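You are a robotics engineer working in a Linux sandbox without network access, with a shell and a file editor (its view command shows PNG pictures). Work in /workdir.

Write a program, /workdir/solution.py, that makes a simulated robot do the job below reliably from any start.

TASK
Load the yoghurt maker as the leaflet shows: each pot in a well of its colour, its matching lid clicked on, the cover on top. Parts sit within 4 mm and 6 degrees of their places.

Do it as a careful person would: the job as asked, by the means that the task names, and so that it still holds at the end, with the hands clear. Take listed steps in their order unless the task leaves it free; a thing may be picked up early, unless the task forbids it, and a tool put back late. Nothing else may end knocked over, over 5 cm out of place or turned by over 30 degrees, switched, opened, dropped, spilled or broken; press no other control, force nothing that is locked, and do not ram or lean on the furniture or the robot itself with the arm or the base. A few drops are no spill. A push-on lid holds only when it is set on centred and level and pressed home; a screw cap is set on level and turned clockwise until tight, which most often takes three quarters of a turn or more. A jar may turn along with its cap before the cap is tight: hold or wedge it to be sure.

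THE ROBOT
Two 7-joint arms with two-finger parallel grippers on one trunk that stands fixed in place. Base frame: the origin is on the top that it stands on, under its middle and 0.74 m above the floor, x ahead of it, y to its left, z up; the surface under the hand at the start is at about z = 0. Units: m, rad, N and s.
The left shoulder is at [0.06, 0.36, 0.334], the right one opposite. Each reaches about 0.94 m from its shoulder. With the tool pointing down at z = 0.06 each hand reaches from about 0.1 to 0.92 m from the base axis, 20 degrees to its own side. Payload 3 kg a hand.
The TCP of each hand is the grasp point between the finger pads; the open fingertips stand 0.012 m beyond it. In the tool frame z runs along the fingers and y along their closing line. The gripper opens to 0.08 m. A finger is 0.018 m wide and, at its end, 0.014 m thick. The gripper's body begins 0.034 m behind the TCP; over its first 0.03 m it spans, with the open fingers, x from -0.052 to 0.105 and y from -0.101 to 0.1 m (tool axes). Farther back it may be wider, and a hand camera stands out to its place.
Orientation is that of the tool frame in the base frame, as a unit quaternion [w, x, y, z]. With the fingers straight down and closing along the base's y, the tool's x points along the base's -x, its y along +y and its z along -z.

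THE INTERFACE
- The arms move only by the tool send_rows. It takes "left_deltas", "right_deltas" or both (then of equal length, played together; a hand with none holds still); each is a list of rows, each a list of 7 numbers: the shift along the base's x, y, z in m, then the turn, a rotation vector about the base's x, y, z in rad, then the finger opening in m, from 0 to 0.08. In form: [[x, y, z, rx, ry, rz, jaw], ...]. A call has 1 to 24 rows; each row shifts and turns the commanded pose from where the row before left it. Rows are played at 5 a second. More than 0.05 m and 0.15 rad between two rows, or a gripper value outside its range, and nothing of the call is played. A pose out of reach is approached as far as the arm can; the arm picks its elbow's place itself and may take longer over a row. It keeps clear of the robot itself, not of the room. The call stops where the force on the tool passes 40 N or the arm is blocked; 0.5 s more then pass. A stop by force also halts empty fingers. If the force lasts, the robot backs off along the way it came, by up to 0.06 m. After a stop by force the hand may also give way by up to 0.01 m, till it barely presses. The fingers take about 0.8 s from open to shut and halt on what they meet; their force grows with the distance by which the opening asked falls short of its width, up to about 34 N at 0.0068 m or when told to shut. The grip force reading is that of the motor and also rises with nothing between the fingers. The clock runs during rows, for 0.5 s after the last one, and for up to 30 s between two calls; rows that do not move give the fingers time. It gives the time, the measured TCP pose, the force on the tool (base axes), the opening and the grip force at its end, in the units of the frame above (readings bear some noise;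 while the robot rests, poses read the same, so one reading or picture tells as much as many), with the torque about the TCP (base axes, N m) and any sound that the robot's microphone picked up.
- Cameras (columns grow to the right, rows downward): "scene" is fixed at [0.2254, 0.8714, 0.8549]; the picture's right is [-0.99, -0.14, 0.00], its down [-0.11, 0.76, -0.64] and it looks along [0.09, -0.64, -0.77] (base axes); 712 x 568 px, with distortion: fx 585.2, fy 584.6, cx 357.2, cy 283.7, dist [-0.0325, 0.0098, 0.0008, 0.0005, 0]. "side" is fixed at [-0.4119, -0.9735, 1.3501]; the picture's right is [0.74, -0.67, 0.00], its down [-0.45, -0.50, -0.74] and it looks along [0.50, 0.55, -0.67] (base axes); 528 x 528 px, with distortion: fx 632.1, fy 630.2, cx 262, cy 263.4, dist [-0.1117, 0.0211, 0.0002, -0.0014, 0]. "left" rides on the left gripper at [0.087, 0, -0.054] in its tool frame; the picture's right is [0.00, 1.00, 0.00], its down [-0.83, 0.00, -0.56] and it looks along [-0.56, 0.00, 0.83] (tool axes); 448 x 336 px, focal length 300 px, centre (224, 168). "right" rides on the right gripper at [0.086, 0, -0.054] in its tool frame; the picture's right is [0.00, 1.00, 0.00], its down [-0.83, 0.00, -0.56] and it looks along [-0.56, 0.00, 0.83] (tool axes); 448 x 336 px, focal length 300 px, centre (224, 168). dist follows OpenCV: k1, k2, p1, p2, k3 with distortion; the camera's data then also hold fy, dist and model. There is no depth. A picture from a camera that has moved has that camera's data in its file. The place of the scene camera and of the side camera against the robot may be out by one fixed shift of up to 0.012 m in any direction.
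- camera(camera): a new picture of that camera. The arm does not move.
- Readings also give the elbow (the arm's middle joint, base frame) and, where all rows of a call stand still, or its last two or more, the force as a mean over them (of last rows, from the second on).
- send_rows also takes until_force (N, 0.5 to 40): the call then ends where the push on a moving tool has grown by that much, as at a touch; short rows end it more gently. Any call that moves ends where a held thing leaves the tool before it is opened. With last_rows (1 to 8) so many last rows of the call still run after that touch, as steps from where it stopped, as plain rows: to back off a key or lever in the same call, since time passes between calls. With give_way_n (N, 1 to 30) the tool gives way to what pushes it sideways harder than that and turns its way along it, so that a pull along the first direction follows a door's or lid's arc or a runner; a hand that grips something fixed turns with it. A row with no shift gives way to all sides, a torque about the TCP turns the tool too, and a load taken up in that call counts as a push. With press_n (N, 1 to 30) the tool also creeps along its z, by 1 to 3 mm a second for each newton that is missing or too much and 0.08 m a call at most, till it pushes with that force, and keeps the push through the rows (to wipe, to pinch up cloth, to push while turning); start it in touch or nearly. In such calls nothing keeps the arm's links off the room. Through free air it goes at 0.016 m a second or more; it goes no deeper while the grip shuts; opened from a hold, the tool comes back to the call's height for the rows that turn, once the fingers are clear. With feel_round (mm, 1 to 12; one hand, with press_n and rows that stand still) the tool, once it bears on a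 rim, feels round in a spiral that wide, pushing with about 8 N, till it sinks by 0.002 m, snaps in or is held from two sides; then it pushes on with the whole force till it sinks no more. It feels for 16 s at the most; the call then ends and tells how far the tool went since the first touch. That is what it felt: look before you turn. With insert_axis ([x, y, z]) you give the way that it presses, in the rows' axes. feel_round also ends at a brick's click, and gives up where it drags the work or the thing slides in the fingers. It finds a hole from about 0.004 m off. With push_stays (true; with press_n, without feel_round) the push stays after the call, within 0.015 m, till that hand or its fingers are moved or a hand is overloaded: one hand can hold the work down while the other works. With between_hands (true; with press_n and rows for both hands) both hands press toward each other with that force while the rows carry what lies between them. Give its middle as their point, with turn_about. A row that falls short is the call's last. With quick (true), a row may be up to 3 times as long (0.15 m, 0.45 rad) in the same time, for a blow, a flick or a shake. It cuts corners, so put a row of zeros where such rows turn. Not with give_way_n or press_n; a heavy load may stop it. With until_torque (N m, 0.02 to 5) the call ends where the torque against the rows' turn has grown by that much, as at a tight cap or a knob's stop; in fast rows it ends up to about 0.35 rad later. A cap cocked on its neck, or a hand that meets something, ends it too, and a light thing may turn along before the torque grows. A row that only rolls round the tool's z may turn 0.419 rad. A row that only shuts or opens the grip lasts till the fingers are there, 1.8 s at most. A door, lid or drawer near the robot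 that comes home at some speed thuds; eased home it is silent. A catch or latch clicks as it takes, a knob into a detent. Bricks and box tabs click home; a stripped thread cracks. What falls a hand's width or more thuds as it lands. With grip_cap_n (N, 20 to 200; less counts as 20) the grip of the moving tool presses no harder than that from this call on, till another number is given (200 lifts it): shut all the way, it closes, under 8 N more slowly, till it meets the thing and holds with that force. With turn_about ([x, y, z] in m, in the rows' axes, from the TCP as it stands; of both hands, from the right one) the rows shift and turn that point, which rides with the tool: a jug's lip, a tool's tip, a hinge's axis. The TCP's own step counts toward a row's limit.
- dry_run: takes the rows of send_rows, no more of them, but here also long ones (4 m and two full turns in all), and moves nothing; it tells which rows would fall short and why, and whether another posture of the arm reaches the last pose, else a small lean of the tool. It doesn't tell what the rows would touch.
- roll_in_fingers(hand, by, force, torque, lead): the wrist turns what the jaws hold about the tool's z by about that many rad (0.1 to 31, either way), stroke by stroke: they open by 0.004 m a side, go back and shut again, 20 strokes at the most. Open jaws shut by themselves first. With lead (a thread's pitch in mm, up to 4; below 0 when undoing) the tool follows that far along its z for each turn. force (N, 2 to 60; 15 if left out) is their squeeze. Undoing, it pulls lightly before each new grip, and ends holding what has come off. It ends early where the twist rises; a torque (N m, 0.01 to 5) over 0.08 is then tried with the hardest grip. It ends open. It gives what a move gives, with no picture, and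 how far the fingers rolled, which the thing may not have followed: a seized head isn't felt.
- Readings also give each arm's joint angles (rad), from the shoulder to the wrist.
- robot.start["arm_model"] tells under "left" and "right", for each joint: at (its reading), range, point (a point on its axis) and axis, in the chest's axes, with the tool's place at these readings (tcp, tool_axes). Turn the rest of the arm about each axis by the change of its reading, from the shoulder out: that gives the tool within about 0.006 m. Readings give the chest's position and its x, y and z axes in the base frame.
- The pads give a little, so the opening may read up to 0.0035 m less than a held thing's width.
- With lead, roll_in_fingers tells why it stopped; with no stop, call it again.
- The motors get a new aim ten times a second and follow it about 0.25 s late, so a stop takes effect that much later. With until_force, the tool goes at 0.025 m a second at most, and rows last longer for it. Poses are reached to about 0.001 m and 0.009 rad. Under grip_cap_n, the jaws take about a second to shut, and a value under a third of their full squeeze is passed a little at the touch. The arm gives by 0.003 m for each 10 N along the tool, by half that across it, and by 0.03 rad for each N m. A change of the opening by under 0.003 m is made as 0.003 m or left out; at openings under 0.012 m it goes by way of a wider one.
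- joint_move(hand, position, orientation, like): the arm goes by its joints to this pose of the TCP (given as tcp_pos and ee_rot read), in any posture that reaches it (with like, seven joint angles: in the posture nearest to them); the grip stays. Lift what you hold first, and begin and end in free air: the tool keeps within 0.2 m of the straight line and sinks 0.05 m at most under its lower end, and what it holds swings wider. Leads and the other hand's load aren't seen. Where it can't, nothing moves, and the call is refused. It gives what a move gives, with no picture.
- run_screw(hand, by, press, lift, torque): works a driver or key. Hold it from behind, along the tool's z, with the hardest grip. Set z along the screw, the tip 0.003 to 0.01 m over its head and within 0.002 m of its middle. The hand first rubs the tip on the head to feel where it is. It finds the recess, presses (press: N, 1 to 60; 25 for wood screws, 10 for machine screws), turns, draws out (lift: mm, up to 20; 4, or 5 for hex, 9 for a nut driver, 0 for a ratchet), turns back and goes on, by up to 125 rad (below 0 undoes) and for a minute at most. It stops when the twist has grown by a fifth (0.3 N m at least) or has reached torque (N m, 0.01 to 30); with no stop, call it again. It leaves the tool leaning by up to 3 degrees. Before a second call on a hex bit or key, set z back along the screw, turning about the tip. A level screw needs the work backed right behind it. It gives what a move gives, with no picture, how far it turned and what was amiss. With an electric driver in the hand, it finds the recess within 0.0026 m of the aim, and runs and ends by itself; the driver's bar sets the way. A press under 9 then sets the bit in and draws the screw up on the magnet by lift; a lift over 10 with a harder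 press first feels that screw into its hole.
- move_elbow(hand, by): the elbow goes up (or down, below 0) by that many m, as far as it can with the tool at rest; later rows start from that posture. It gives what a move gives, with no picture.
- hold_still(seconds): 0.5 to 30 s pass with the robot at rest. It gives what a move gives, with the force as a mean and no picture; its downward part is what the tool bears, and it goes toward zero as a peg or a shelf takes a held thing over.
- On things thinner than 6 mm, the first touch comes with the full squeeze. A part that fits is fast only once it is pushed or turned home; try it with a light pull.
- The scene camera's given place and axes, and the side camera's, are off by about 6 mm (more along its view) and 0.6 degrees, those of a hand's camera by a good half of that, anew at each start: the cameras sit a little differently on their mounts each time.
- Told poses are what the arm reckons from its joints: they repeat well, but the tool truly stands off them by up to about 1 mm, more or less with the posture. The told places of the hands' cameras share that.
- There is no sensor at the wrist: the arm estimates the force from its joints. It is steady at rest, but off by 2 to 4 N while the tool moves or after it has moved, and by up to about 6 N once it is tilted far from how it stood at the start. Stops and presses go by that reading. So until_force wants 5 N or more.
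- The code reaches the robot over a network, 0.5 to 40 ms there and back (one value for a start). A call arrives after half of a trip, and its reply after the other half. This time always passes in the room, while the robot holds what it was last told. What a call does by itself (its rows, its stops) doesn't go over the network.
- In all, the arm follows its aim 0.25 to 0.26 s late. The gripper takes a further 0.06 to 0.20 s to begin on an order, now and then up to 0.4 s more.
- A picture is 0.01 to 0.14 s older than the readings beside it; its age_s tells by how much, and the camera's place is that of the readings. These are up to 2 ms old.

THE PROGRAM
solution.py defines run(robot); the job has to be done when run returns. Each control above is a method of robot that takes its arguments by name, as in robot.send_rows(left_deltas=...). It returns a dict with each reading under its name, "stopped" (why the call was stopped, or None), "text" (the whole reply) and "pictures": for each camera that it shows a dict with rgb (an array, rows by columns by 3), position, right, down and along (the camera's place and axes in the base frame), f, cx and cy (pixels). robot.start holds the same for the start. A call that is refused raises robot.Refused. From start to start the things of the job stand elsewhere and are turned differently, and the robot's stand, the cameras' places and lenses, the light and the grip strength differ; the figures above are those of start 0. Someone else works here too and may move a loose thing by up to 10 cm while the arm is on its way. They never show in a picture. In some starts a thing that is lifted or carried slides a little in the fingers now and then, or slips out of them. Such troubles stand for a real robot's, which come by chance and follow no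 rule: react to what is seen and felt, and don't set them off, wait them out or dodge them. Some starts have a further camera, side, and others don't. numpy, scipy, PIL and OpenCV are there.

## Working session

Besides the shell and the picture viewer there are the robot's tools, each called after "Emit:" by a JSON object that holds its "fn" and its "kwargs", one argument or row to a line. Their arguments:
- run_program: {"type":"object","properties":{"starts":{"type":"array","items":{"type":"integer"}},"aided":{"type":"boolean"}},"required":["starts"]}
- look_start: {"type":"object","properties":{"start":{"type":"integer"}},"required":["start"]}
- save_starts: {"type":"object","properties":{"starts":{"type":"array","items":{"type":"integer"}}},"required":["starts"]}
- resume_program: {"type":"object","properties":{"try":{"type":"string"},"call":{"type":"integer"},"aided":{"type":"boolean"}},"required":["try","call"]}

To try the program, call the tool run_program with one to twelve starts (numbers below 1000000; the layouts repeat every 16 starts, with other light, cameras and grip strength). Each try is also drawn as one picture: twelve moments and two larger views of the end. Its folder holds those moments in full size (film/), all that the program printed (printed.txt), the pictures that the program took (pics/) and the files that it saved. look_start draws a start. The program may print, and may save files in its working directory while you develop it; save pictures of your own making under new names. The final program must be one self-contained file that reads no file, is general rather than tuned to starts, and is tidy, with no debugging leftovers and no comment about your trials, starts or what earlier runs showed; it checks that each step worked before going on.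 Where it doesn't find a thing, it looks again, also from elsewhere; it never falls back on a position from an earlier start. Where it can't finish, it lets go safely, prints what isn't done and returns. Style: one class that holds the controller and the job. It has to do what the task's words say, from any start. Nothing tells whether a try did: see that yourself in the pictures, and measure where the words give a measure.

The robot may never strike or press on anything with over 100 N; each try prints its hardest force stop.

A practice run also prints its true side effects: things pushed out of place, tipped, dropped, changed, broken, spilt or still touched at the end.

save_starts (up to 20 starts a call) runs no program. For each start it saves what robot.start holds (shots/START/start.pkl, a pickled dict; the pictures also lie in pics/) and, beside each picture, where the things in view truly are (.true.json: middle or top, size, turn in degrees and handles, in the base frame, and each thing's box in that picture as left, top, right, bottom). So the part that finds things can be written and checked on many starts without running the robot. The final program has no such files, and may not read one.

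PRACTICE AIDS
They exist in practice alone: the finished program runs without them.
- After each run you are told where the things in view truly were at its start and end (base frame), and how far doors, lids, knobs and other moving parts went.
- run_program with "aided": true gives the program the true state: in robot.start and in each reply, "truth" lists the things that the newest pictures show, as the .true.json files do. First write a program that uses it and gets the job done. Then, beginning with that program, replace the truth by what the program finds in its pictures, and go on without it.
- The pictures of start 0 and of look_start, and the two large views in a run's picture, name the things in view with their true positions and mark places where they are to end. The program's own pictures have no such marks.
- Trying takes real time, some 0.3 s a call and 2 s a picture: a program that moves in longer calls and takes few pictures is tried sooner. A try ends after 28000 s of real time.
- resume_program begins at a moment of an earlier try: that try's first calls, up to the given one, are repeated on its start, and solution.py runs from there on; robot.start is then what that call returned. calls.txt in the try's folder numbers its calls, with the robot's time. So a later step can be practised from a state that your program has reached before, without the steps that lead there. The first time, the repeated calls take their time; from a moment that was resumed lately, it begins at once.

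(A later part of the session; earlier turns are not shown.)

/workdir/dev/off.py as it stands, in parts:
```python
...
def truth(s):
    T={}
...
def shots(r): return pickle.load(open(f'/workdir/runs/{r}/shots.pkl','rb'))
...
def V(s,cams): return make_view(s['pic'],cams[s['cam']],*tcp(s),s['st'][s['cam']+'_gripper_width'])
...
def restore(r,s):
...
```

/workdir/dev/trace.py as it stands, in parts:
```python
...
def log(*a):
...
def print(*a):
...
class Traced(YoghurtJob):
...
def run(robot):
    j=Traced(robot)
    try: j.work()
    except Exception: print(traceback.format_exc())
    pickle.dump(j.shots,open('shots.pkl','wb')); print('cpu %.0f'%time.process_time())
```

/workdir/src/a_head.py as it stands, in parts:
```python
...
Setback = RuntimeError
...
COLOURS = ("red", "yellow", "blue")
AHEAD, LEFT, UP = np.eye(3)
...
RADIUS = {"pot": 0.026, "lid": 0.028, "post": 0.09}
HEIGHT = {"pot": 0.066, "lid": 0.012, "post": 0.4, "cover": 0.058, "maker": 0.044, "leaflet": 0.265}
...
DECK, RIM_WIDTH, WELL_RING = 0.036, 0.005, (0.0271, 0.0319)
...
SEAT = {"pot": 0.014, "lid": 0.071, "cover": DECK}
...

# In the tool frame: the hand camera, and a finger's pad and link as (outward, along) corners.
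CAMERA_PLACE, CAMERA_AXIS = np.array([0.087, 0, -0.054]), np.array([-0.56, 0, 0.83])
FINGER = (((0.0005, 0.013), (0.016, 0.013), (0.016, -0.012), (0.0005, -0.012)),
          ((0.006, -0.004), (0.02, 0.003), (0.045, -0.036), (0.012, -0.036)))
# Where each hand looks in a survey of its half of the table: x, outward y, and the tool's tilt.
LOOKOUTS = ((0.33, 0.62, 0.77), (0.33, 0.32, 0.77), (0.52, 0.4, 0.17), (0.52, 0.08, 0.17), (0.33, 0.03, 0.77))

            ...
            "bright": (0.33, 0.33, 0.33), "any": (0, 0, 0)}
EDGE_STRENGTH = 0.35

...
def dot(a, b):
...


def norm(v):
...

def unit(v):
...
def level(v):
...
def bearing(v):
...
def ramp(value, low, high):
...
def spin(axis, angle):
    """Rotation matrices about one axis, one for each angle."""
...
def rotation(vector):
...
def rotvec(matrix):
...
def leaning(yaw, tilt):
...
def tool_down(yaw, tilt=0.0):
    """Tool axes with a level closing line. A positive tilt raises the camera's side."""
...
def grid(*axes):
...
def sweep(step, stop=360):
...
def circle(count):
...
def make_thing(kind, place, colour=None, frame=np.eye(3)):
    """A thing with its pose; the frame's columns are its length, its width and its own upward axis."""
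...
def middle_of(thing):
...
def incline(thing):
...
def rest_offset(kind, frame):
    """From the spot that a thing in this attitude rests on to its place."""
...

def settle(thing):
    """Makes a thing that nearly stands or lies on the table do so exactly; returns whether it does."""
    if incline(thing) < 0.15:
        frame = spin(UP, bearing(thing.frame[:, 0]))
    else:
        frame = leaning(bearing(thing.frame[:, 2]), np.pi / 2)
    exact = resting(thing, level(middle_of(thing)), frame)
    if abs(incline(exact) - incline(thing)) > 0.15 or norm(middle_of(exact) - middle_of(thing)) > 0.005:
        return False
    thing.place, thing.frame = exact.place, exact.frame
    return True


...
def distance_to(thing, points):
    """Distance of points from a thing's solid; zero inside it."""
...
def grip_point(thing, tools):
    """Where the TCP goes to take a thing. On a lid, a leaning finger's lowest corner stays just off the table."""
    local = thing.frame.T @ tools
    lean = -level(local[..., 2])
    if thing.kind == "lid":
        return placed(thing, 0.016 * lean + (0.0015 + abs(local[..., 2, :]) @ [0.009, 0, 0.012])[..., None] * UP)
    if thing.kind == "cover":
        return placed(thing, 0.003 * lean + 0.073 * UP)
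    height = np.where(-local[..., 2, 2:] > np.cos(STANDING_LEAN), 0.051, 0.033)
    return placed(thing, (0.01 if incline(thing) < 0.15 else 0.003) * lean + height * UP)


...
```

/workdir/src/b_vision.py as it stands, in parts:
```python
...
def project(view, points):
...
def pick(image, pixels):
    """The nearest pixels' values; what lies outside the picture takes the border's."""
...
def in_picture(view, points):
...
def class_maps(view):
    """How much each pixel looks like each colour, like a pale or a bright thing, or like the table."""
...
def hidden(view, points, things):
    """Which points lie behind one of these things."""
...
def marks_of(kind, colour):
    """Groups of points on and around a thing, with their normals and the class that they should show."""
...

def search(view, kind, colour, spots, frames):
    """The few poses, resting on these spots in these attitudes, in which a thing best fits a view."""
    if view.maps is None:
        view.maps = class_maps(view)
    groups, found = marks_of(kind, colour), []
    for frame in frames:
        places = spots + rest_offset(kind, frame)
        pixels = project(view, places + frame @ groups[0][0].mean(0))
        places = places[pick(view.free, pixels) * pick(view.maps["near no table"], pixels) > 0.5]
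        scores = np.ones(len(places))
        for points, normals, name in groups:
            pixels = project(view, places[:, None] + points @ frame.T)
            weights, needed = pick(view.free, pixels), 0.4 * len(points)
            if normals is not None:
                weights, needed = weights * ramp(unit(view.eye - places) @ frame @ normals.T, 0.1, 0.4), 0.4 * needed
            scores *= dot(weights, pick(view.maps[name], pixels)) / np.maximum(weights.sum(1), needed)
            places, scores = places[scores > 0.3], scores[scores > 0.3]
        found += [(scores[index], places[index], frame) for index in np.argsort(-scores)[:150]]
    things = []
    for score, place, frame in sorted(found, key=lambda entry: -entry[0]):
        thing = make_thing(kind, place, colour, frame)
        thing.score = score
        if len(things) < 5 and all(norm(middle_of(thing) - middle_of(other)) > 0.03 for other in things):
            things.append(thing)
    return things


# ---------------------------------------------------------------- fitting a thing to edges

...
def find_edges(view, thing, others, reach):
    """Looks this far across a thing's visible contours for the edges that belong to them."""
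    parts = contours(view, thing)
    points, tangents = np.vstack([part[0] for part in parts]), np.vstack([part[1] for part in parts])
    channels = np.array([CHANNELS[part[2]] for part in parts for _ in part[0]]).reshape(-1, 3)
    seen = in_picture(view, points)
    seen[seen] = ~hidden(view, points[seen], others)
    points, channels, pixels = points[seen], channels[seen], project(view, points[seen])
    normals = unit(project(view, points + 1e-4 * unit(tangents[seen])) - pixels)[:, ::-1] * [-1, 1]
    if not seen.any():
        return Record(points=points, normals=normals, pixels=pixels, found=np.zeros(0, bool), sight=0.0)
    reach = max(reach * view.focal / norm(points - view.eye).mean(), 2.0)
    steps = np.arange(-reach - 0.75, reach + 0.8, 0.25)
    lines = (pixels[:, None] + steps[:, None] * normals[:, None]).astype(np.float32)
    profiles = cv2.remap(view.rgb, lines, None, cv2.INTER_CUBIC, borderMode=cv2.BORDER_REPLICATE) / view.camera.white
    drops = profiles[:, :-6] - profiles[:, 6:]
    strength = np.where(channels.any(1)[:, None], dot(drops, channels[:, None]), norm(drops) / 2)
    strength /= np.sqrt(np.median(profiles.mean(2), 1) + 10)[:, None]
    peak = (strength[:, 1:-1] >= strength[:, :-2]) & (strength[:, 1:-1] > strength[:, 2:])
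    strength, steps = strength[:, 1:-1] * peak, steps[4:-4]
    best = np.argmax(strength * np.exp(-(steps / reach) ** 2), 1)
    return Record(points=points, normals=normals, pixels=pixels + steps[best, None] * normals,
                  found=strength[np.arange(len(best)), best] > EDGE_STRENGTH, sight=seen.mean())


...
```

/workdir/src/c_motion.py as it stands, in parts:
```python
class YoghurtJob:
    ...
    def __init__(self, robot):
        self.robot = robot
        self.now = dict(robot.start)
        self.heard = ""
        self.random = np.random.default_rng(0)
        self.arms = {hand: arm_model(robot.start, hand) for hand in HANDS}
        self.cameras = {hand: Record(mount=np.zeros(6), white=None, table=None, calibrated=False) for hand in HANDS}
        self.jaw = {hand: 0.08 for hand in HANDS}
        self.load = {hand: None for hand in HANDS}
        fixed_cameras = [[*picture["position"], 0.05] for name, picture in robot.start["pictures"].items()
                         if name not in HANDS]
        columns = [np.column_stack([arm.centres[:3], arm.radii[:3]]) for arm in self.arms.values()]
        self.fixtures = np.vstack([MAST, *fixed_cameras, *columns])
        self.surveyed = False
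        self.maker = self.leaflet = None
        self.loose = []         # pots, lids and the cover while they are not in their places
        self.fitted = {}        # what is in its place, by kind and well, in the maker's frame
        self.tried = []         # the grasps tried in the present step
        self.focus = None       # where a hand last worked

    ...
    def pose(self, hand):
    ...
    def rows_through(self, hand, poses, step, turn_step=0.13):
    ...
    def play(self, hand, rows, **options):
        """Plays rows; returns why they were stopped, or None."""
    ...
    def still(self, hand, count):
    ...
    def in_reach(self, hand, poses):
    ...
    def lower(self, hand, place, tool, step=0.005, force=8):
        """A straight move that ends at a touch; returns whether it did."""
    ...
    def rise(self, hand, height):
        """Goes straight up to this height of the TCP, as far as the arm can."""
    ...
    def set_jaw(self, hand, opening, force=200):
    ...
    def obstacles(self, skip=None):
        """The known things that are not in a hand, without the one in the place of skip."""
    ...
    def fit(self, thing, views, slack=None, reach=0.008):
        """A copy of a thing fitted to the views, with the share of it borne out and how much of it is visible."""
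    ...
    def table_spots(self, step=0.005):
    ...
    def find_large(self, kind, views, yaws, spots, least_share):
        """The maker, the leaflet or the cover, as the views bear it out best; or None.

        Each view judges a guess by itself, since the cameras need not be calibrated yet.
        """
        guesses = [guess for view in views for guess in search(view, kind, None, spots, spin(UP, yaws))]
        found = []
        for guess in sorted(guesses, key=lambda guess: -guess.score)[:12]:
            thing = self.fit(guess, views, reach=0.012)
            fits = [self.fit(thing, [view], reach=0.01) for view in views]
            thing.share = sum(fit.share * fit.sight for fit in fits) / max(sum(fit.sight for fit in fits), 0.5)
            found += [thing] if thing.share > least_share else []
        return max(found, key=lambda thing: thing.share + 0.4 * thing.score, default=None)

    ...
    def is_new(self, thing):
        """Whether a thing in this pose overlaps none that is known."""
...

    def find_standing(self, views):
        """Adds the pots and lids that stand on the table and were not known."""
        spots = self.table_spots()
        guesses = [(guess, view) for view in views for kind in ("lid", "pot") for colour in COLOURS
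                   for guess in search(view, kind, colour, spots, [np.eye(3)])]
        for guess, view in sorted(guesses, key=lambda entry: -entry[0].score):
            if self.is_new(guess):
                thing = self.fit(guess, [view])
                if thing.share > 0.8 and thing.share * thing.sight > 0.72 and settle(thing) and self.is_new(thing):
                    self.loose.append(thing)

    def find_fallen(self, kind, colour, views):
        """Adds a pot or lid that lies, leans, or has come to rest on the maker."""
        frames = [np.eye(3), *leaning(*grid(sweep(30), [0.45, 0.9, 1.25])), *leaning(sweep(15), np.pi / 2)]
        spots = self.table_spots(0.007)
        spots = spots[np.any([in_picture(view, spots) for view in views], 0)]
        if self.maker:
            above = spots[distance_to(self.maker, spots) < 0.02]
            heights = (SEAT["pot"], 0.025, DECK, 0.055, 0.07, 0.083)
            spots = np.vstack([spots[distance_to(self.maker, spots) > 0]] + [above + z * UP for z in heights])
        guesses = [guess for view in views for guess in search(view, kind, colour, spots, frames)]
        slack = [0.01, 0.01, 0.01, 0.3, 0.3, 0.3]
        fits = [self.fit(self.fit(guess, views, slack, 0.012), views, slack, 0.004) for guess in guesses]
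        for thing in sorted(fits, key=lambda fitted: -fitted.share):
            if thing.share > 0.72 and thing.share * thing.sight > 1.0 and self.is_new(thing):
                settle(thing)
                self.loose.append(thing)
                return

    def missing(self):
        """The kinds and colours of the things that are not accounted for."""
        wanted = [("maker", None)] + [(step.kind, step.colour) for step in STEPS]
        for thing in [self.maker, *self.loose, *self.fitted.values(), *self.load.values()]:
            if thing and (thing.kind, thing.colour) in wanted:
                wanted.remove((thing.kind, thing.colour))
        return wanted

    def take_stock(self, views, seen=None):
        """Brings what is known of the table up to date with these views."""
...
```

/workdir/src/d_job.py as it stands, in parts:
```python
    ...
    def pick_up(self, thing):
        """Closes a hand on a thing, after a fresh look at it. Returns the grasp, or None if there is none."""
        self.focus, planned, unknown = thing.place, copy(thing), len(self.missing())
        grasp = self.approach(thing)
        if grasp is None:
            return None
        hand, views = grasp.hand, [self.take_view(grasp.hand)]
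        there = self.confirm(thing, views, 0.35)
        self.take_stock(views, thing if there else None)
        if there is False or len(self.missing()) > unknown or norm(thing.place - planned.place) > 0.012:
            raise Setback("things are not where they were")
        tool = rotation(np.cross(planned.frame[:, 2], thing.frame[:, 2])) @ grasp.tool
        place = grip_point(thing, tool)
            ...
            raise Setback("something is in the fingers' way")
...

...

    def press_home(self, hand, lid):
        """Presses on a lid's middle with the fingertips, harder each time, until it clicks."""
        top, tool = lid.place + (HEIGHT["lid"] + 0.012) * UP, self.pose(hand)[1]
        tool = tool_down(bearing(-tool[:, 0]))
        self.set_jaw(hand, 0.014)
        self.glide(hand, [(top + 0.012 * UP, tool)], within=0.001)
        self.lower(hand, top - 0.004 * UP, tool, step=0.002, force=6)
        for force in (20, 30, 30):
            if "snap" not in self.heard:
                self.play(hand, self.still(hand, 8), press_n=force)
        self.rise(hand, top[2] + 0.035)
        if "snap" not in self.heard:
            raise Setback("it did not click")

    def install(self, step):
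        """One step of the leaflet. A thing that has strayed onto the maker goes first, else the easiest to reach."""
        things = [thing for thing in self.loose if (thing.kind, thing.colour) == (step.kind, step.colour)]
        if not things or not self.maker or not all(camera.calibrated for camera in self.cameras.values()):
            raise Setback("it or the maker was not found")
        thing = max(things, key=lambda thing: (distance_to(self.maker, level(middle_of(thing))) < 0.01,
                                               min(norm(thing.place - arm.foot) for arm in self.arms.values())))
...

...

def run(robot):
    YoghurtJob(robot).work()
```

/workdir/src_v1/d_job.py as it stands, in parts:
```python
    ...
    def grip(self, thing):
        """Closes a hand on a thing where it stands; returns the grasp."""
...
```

```bash
cd /workdir && awk '/second yellow pot: a move/{p=1} /STEP first blue pot/{p=0} p' runs/013_start41/log.txt | grep -vE "^ +[0-9.]+ (joint|send_)|^SHOT.*look_at" | cut -c1-150 | head -90
```

```text
>> second yellow pot: a move was stopped
   fit pot yellow [0.3362, 0.1488, 0.0718] inc2 by [0.7, -1.8, 4.0] share 0.31 sight 2.91
GONE pot yellow [0.3355, 0.1505, 0.0678] inc0
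STOCK 3 [('pot', 'yellow')] maker  [0.3183, 0.0007, 0.0004] inc0 yaw-90.3 leaflet  [0.5925, 0.2102, 0.0001] inc0 yaw-94.8 cpu 0.6
>> STRAY pot yellow [0.3072, 0.1845, 0.026] inc90 dir154 1.00 3.00 cpu 4.0
STEP second yellow pot
PICK pot yellow [0.3072, 0.1845, 0.026] inc90 dir154
GRASP right yaw 154 lean 90 roll 0 cost 7.12 cpu 0.3
SHOT 33 pick_up
   fit pot yellow [0.3065, 0.1837, 0.026] inc90 dir153 by [-0.7, -0.7, -0.0] share 1.00 sight 1.00
CARRIED pot yellow [0.3645, 0.2109, 0.026] inc90 dir61 cpu 0.5
SEAT above 0.0000
PICK pot yellow [0.3646, 0.2116, 0.026] inc90 dir61
GRASP left yaw -118 lean 63 roll 0 cost 2.89 cpu 0.4
SHOT 34 pick_up
   fit pot yellow [0.3647, 0.2113, 0.0258] inc90 dir61 by [0.1, -0.2, -0.2] share 0.98 sight 1.00
   fit maker  [0.3176, 0.0001, -0.0] inc0 yaw-90.8 by [-0.7, -0.6, -0.4] share 0.45 sight 0.26
   fit lid blue [0.2673, -0.519, 0.0] inc0 by [-0.1, -0.6, 0.0] share 0.31 sight 0.65
GONE lid blue [0.2674, -0.5185, 0.0] inc0
>> second yellow pot: things are not where they were
STOCK 3 [('lid', 'blue')] maker  [0.3183, 0.0011, 0.0004] inc0 yaw-90.3 leaflet  [0.5925, 0.2102, 0.0001] inc0 yaw-94.8 cpu 0.6
NEW lid blue [0.2674, -0.5183, 0.0] inc0 1.00 1.00
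STOCK 10 [] maker  [0.3191, 0.0007, -0.0006] inc0 yaw-90.1 leaflet  [0.5925, 0.2102, 0.0001] inc0 yaw-94.8 cpu 2.2
STEP second yellow pot
PICK pot yellow [0.364, 0.2106, 0.026] inc90 dir61
GRASP right yaw -118 lean 63 roll 0 cost 3.06 cpu 0.3
SHOT 48 pick_up
   fit pot yellow [0.3636, 0.2115, 0.0256] inc90 dir61 by [-0.4, 0.9, -0.4] share 0.97 sight 1.00
   fit maker  [0.3177, -0.001, 0.0001] inc0 yaw-90.4 by [-1.4, -1.7, 0.7] share 0.58 sight 0.26
   fit lid blue [0.2673, -0.5184, 0.0] inc0 by [-0.2, -0.1, 0.0] share 0.16 sight 0.62
GONE lid blue [0.2674, -0.5183, 0.0] inc0
>> second yellow pot: things are not where they were
STOCK 3 [('lid', 'blue')] maker  [0.3183, 0.001, 0.0002] inc0 yaw-90.3 leaflet  [0.5925, 0.2102, 0.0001] inc0 yaw-94.8 cpu 0.6
NEW lid blue [0.2671, -0.518, 0.0] inc0 1.00 1.00
STOCK 10 [] maker  [0.3191, 0.0007, -0.0006] inc0 yaw-90.1 leaflet  [0.5925, 0.2102, 0.0001] inc0 yaw-94.8 cpu 2.2
STEP second yellow pot
PICK pot yellow [0.364, 0.2108, 0.026] inc90 dir61
GRASP left yaw -114 lean 63 roll 0 cost 3.11 cpu 0.3
SHOT 62 pick_up
   fit pot yellow [0.3649, 0.2113, 0.0259] inc90 dir61 by [0.9, 0.5, -0.1] share 0.96 sight 1.00
   fit maker  [0.3187, -0.0004, 0.0001] inc0 yaw-90.1 by [-0.4, -1.1, 0.7] share 0.37 sight 0.24
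   fit lid yellow [0.1129, -0.1081, -0.0] inc0 by [0.4, -0.3, -0.0] share 0.08 sight 0.20
   fit lid blue [0.2669, -0.5184, 0.0] inc0 by [-0.2, -0.4, 0.0] share 0.22 sight 0.68
GONE lid blue [0.2671, -0.518, 0.0] inc0
>> second yellow pot: things are not where they were
STOCK 3 [('lid', 'blue')] maker  [0.3185, 0.001, 0.0003] inc0 yaw-90.3 leaflet  [0.5925, 0.2102, 0.0001] inc0 yaw-94.8 cpu 0.6
NEW lid blue [0.2676, -0.5184, 0.0] inc0 1.00 1.00
STOCK 10 [] maker  [0.3191, 0.0005, -0.0003] inc0 yaw-90.1 leaflet  [0.5925, 0.2102, 0.0001] inc0 yaw-94.8 cpu 2.2
STEP second yellow pot
PICK pot yellow [0.3641, 0.2108, 0.026] inc90 dir61
GRASP left yaw -118 lean 63 roll 0 cost 3.15 cpu 3.7
SHOT 76 pick_up
   fit pot yellow [0.3648, 0.2116, 0.0258] inc90 dir61 by [0.7, 0.8, -0.2] share 0.96 sight 1.00
   fit maker  [0.3186, -0.0002, -0.0] inc0 yaw-90.4 by [-0.5, -0.8, 0.3] share 0.41 sight 0.26
   fit lid yellow [0.1108, -0.1083, 0.0] inc0 by [-1.4, -0.6, 0.0] share 0.50 sight 0.28
   fit lid blue [0.268, -0.5194, 0.0] inc0 by [0.4, -1.0, 0.0] share 0.34 sight 0.58
GONE lid blue [0.2676, -0.5184, 0.0] inc0
>> second yellow pot: things are not where they were
STOCK 3 [('lid', 'blue')] maker  [0.3185, 0.0011, 0.0005] inc0 yaw-90.3 leaflet  [0.5925, 0.2102, 0.0001] inc0 yaw-94.8 cpu 0.5
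NEW lid blue [0.2673, -0.5182, 0.0] inc0 1.00 1.00
STOCK 10 [] maker  [0.319, 0.0008, -0.0003] inc0 yaw-90.1 leaflet  [0.5925, 0.2102, 0.0001] inc0 yaw-94.8 cpu 2.0
STEP second yellow pot
PICK pot yellow [0.3638, 0.2108, 0.026] inc90 dir61
GRASP left yaw -118 lean 63 roll 0 cost 3.15 cpu 0.3
SHOT 90 pick_up
   fit pot yellow [0.3645, 0.211, 0.0258] inc90 dir61 by [0.7, 0.2, -0.2] share 0.96 sight 1.00
   fit maker  [0.3185, -0.0004, 0.0001] inc0 yaw-90.3 by [-0.5, -1.1, 0.5] share 0.42 sight 0.24
   fit lid yellow [0.1106, -0.1074, 0.0] inc0 by [-1.8, 0.1, 0.0] share 0.53 sight 0.28
   fit lid blue [0.2672, -0.5186, 0.0] inc0 by [-0.0, -0.5, 0.0] share 0.29 sight 0.58
GONE lid blue [0.2673, -0.5182, 0.0] inc0
>> second yellow pot: things are not where they were
STOCK 3 [('lid', 'blue')] maker  [0.3184, 0.0009, 0.0003] inc0 yaw-90.3 leaflet  [0.5925, 0.2102, 0.0001] inc0 yaw-94.8 cpu 0.5
NEW lid blue [0.2678, -0.5184, 0.0] inc0 1.00 1.00
STOCK 10 [] maker  [0.3192, 0.0006, -0.0003] inc0 yaw-90.1 leaflet  [0.5925, 0.2102, 0.0001] inc0 yaw-94.8 cpu 2.1
STEP second yellow pot
PICK pot yellow [0.3642, 0.2105, 0.026] inc90 dir62
GRASP left yaw -118 lean 63 roll 0 cost 3.17 cpu 0.4
SHOT 104 pick_up
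   fit pot yellow [0.3648, 0.2115, 0.0257] inc90 dir61 by [0.6, 1.0, -0.3] share 0.96 sight 1.00
   fit maker  [0.3182, -0.0016, 0.0001] inc0 yaw-90.6 by [-1.0, -2.2, 0.5] share 0.45 sight 0.25
   fit lid yellow [0.111, -0.1081, 0.0] inc0 by [-1.6, -0.5, 0.0] share 0.64 sight 0.28
   fit lid blue [0.2679, -0.5191, 0.0] inc0 by [0.2, -0.8, 0.0] share 0.18 sight 0.65
GONE lid blue [0.2678, -0.5184, 0.0] inc0
>> second yellow pot: things are not where they were
STOCK 3 [('lid', 'blue')] maker  [0.3185, 0.001, 0.0003] inc0 yaw-90.3 leaflet  [0.5925, 0.2102, 0.0001] inc0 yaw-94.8 cpu 0.5
NEW lid blue [0.2676, -0.5182, 0.0] inc0 1.00 1.00
STOCK 10 [] maker  [0.3191, 0.0007, -0.0005] inc0 yaw-90.1 leaflet  [0.5925, 0.2102, 0.0001] inc0 yaw-94.8 cpu 2.0
STEP second yellow pot
PICK pot yellow [0.3641, 0.2107, 0.026] inc90 dir62
GRASP left yaw 62 lean 48 roll 0 cost 3.17 cpu 0.3
```

```bash
cd /workdir && grep -h "^touch" runs/011_*/log.txt | awk '{printf "%.4f ", $2}'; echo; grep -h "^press" runs/011_*/log.txt | awk '{print $2, ($NF=="snap")}' | sort | uniq -c; python - <<'EOF'
import re,glob,numpy as np
Z=[]
for f in glob.glob('/workdir/runs/01[23]_*/log.txt'):
    L=open(f).read().split('\n')
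    for i,l in enumerate(L):
        if l.startswith('GRASP') and 'lean 0 ' in l and L[max(k for k in range(i) if L[k].startswith('PICK'))].startswith('PICK lid'):
            rows=[x for x in L[i:i+12] if 'send_' in x][1:4]
            P=[[float(v) for v in re.search(r'\[(.*?)\] w([\d.]+) F\[(.*?)\]',x).group(1).split(',')]+[float(re.search(r' w([\d.]+)',x).group(1)),float(re.search(r'F\[(.*?)\]',x).group(1).split(',')[2])] for x in rows]
            Z.append([P[1][2],P[2][2],P[2][3],P[1][4],P[2][4]])
Z=np.array(Z); Z=Z[np.argsort(Z[:,0])]; np.set_printoptions(suppress=True); print(len(Z)); print(Z[:12]); print(Z[-4:])
EOF
sed -n '/def grip_point/,/^$/p' src/a_head.py | head -5; grep -n "Robotiq\|finger" dev/exp_grip.py | head -3
```

```text
0.0018 0.0019 0.0018 0.0016 0.0016 0.0017 0.0018 0.0018 0.0016 0.0016 0.0014 0.0018 0.0017 0.0017 0.0016 0.0017 0.0019 0.0021 0.0022 0.0021 0.0020 0.0020 0.0015 0.0017 0.0017 0.0016 0.0016 0.0017 0.0017 0.0016 0.0017 0.0015 0.0014 0.0016 
      6 20 0
     28 20 1
      6 30 1
67
[[ 0.0122  0.0122  0.0556  0.7    -2.    ]
 [ 0.0123  0.0123  0.0553  0.5     0.5   ]
 [ 0.0123  0.0122  0.0553  1.7     1.7   ]
 [ 0.0123  0.0122  0.0557  0.8     0.3   ]
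 [ 0.0124  0.0123  0.0551  0.7    -0.2   ]
 [ 0.0125  0.0123  0.0554  0.2     0.3   ]
 [ 0.0126  0.0125  0.0666  2.5     1.5   ]
 [ 0.0126  0.0126  0.0557  3.2     3.2   ]
 [ 0.0126  0.0134  0.0557  0.1     0.5   ]
 [ 0.0126  0.0126  0.0549  1.5     1.6   ]
 [ 0.0127  0.0127  0.0558  2.3     2.4   ]
 [ 0.0127  0.0127  0.0554  1.1     1.2   ]]
[[ 0.0145  0.0144  0.0551  0.5    -0.2   ]
 [ 0.0146  0.0147  0.0558  0.3    -0.2   ]
 [ 0.0147  0.0147  0.0555  1.5     1.5   ]
 [ 0.0148  0.0147  0.0557  2.9     3.1   ]]
def grip_point(thing, tools):
    """Where the TCP goes to take a thing. On a lid, a leaning finger's lowest corner stays just off the table."""
    local = thing.frame.T @ tools
    lean = -level(local[..., 2])
    if thing.kind == "lid":
19:                print('GRIP ask',w,'cap',cap,'width',j.now[h+'_gripper_width'],'force',j.now[h+'_finger_force'],j.heard)
```

```bash
cd /workdir && cat > dev/cover_map.py <<'EOF'
exec(open('/workdir/dev/off.py').read())
r=sys.argv[1]; S=shots(r); j=restore(r,S[20]); views=[V(s,j.cameras) for s in S[:10]]
x,y=grid(np.arange(.75,-.16,-.01),np.arange(.9,-.9,-.01)); P=np.stack([x,y,0*x+.006],1); posts=[make_thing('post',a.foot) for a in j.arms.values()]
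n=0
for v in views:
    ok=np.all([in_picture(v,P+.03*d) for d in circle(4)],0); ok[ok]=~hidden(v,P[ok],posts); n=n+ok
im=cv2.applyColorMap(np.uint8(np.minimum(n,5)*50).reshape(-1,180),cv2.COLORMAP_VIRIDIS); im=cv2.resize(im,None,fx=5,fy=5,interpolation=0)
for s in range(16):
    for t in truth(s):
        if t.kind in RADIUS: cv2.circle(im,(int((.9-t.place[1])*500),int((.75-t.place[0])*500)),2,(0,0,255) if t.kind=='pot' else (255,255,255),-1)
ims=[cv2.resize(s['pic']['rgb'][::-1,::-1,::-1],(180,135)) for s in S[:10]]
cv2.imwrite('/tmp/m.png',np.vstack([im,np.hstack(ims[:5]),np.hstack(ims[5:])]))
EOF
python dev/cover_map.py 013_start39
```

```text
(no output)
```

View /tmp/m.png

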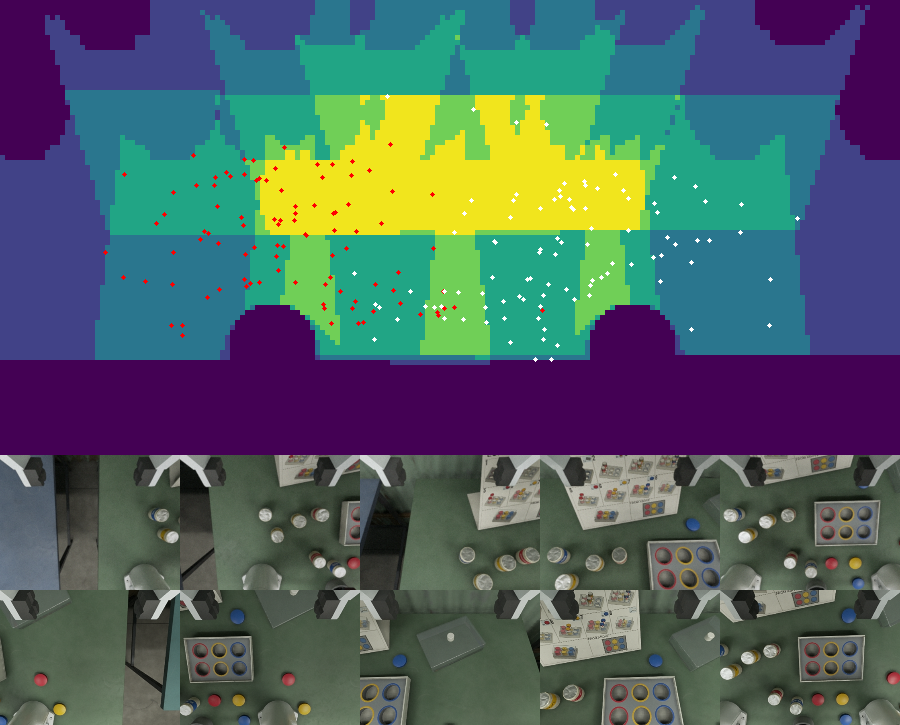

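```bash
cd /workdir && python - <<'EOF'
def sub(f,a,b):
    s=open(f).read(); assert s.count(a)==1,(f,a); open(f,'w').write(s.replace(a,b))
A='src/a_head.py'; B='src/b_vision.py'; C='src/c_motion.py'; D='src/d_job.py'
sub(A,"((0.33, 0.62, 0.77), (0.33, 0.32, 0.77), (0.52, 0.4, 0.17), (0.52, 0.08, 0.17), (0.33, 0.03, 0.77))",
      "((0.26, 0.62, 0.6), (0.33, 0.32, 0.77), (0.52, 0.4, 0.17), (0.52, 0.08, 0.17), (0.22, 0.1, 0.45))")
sub(A,"(0.0015 + abs(local","(0.003 + abs(local")
s=open(B).read()
i=s.index('def search('); j=s.index('# ---------------------------------------------------------------- fitting a thing')
s=s[:i]+'''def match(view, groups, places, frame):
    """How well the marks of a thing in this attitude fit a view, at each of these places."""
    if view.maps is None:
        view.maps = class_maps(view)
    pixels = project(view, places + frame @ groups[0][0].mean(0))
    scores = 1.0 * (pick(view.free, pixels) * pick(view.maps["near no table"], pixels) > 0.5)
    for points, normals, name in groups:
        left = np.flatnonzero(scores > 0.3)
        pixels = project(view, places[left, None] + points @ frame.T)
        weights, needed = pick(view.free, pixels), 0.4 * len(points)
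        if normals is not None:
            weights = weights * ramp(unit(view.eye - places[left]) @ frame @ normals.T, 0.1, 0.4)
            needed *= 0.4
        scores[left] *= dot(weights, pick(view.maps[name], pixels)) / np.maximum(weights.sum(1), needed)
    return scores * (scores > 0.3)


def search(views, kind, colour, spots, frames):
    """Yields distinct poses, resting on these spots in these attitudes, in which a thing fits the views; best first."""
    groups, found, things = marks_of(kind, colour), [], []
    for frame in frames:
        places = spots + rest_offset(kind, frame)
        scores = sum(match(view, groups, places, frame) for view in views)
        found += [(scores[index], places[index], frame) for index in np.argsort(-scores)[:300] if scores[index]]
    for score, place, frame in sorted(found, key=lambda entry: -entry[0]):
        thing = make_thing(kind, place, colour, frame)
        thing.score = score
        if all(norm(middle_of(thing) - middle_of(other)) > 0.025 for other in things):
            things.append(thing)
            yield thing


'''+s[j:]
s=s.replace("    seen = in_picture(view, points)\n","    seen = in_picture(view, points) & (norm(points - view.eye) < SIGHT_RANGE)\n")
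open(B,'w').write(s)
sub(A,"EDGE_STRENGTH = 0.35","EDGE_STRENGTH, SIGHT_RANGE = 0.35, 0.75")
sub(C,"for guess in search(view, kind, None, spots, spin(UP, yaws))]","for guess in islice(search([view], kind, None, spots, spin(UP, yaws)), 5)]")
s=open(C).read()
i=s.index('    def find_standing'); j=s.index('    def missing')
s=s[:i]+'''    def find_standing(self, views):
        """Adds the pots and lids that stand on the table and were not known."""
        spots = self.table_spots()
        guesses = [(guess, view) for view, kind, colour in product(views, ("lid", "pot"), COLOURS)
                   for guess in islice(search([view], kind, colour, spots, [np.eye(3)]), 5)]
        for guess, view in sorted(guesses, key=lambda entry: -entry[0].score):
            for some in ([view], views):
                if self.is_new(guess):
                    thing = self.fit(guess, some)
                    if thing.share > 0.8 and thing.share * thing.sight > 0.72 and settle(thing) and self.is_new(thing):
                        self.loose.append(thing)

    def find_fallen(self, kind, colour, views):
        """Adds a pot or lid that lies, leans, or has come to rest on the maker."""
        frames = [np.eye(3), *leaning(*grid(sweep(30), [0.45, 0.9, 1.25])), *leaning(sweep(15), np.pi / 2)]
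        spots = self.table_spots(0.007)
        spots = spots[np.any([in_picture(view, spots) for view in views], 0)]
        if self.maker:
            above = spots[distance_to(self.maker, spots) < 0.02]
            heights = (SEAT["pot"], 0.025, DECK, 0.048, 0.06, 0.071, 0.083)
            spots = np.vstack([spots[distance_to(self.maker, spots) > 0]] + [above + z * UP for z in heights])
        for thing in self.obstacles(self.maker):
            spots = spots[distance_to(thing, spots + 0.012 * UP) > 0]
        fits = []
        for guess in islice(search(views, kind, colour, spots, frames), 12):
            slack = [0.01, 0.01, 0.01, 0.3, 0.3, 0.3]
            thing = self.fit(self.fit(guess, views, slack, 0.012), views, slack, 0.004)
            settled = copy(thing)
            if settle(settled, 2):
                settled = self.fit(settled, views)
                thing = settled if settled.share > thing.share - 0.08 else thing
            fits += [thing] if thing.share > 0.72 and thing.share * thing.sight > 1.0 and self.is_new(thing) else []
        self.loose += sorted(fits, key=lambda thing: -thing.share)[:1]

'''+s[j:]
open(C,'w').write(s)
sub(A,'def settle(thing):','def settle(thing, leeway=1):')
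sub(A,'''    if incline(thing) < 0.15:
        frame = spin''','''    if incline(thing) < 0.7:
        frame = spin''')
sub(A,'''    if abs(incline(exact) - incline(thing)) > 0.15 or norm(middle_of(exact) - middle_of(thing)) > 0.005:''',
'''    if max(abs(incline(exact) - incline(thing)) / 0.15, norm(middle_of(exact) - middle_of(thing)) / 0.005) > leeway:''')
sub(C,"        self.focus = None  ","        self.alarms = 0         # how often a look before a grasp has missed something in the present step\n        self.focus = None  ")
sub(D,'''        self.take_stock(views, thing if there else None)
        if there is False or len(self.missing()) > unknown or norm(thing.place - planned.place) > 0.012:
            raise Setback("things are not where they were")
''','''        if there is False or norm(thing.place - planned.place) > 0.012:
            raise Setback("it is not where it was")
        if self.alarms < 2:
            self.take_stock(views, thing)
            if len(self.missing()) > unknown:
                self.alarms += 1
                raise Setback("something near it is not where it was")
''')
sub(D,'''        self.tried = []
        for attempt''','''        self.tried, self.alarms = [], 0
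        for attempt''')
s=open(D).read()
i=s.index('    def press_home'); j=s.index('    def install')
s=s[:i]+'''    def press_home(self, hand, lid):
        """Presses on a lid's middle with the fingertips, as upright as the arm can, until it clicks."""
        self.set_jaw(hand, 0.014)
        held = self.pose(hand)[1]
        righting = rotvec(tool_down(bearing(-held[:, 0])) @ held.T)
        for share in (1, 0.5, 0):
            tool = rotation(share * righting) @ held
            top = lid.place + (HEIGHT["lid"] + abs(tool[2]) @ FINGERTIP) * UP
            if self.in_reach(hand, [(top + 0.012 * UP, tool), (top - 0.008 * UP, tool)]):
                break
        self.glide(hand, [(top + 0.012 * UP, tool)], within=0.001)
        self.lower(hand, top - 0.004 * UP, tool, step=0.002, force=6)
        for force in (20, 30, 30):
            if "snap" not in self.heard:
                self.play(hand, self.still(hand, 8), press_n=force, insert_axis=[0, 0, -1])
        self.rise(hand, top[2] + 0.035)
        if "snap" not in self.heard:
            raise Setback("it did not click")

'''+s[j:]
open(D,'w').write(s)
sub(A,"@ [0.009, 0, 0.012])","@ FINGERTIP)")
sub(A,'''# In the tool frame: the hand camera, and a finger's pad and link as (outward, along) corners.
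''','''# In the tool frame: the hand camera, a fingertip's corner, and a finger's pad and link as (outward, along) corners.
''')
sub(A,"FINGER = ((","FINGERTIP = (0.009, 0, 0.012)\nFINGER = ((")
EOF
python - <<'EOF'
s=open('/workdir/dev/trace.py').read()
s=s.replace("def run(robot):",'''    drops=0
    def glide(self,hand,poses,*a,**k):
        L=self.load[hand]
        if DROP and L and len(poses)>5 and sys._getframe(2).f_code.co_name=='fetch' and self.drops<DROP['most'] and not getattr(self,'dropped',0) and self.rng.random()<DROP[L.kind]:
            near=[i for i,(p,_) in enumerate(poses) if distance_to(self.maker,level(p))<(.12 if L.kind=='cover' else .03)]
            n=int(self.rng.choice(near[:max(1,int(len(near)*.8))])); rows=self.rows_through(hand,poses[:n+1],.025); self.dropped=1; self.drops+=1
            self.play(hand,rows+[rows[-1][:6]+[L.grip.hold+.012]]+[[0]*6+[L.grip.hold+.012]]*2); self.set_jaw(hand,L.grip.ask,20)
            raise Setback('INJECTED at %s'%np.round(self.held(hand).place,3))
        return super().glide(hand,poses,*a,**k)
    def complete(self,step):
        self.dropped=0; return super().complete(step)
    def recover(self):
        try: super().recover()
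        finally:
            for t in self.shots[-1]['truth'] or []:
                if t.get('tilt',0)>8 and t['name']!='leaflet': print('  true',t['name'],np.round(t['centre'],3).tolist(),'tilt',t['tilt'])
def run(robot):''').replace("    j=Traced(robot)\n","    j=Traced(robot); j.rng=np.random.default_rng(int(abs(sum(robot.start['left_tcp_pos'])+robot.start['pictures']['scene']['position'][0])*1e5))\n")
open('/workdir/dev/trace.py','w').write(s)
EOF
cat > build.sh <<'EOF'
#!/bin/bash
cd /workdir; if [ "$1" = final ]; then cat src/*.py > solution.py; else (cat src/*.py dev/trace.py; echo "DROP=${1:-None}") > solution.py; fi; python -c "import ast;ast.parse(open('solution.py').read())"; cat src/*.py | awk 'length>120'
EOF
./build.sh "dict(most=9,pot=.25,lid=.6,cover=1)"; timeout 100 python dev/fake.py 5
```

```text
The maker is loaded.
5 [] pR10 pL56 pR10 pL10 pL50 pL10 pL0 pL30 pL10 lL0 lR30 lL0 lR0 lL0 lL20 lL0 cR0 17s
```

```bash
cd /workdir; ls; ls runs | tail -5; wc -l src/*; cat build.sh
```

```text
build.sh
dev
pics
runs
shots
solution.py
src
src_v1
start0
013_start34
013_start36
013_start39
013_start41
013_start42
  381 src/a_head.py
  259 src/b_vision.py
  447 src/c_motion.py
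  410 src/d_job.py
 1497 total
#!/bin/bash
cd /workdir; if [ "$1" = final ]; then cat src/*.py > solution.py; else (cat src/*.py dev/trace.py; echo "DROP=${1:-None}") > solution.py; fi; python -c "import ast;ast.parse(open('solution.py').read())"; cat src/*.py | awk 'length>120'
```

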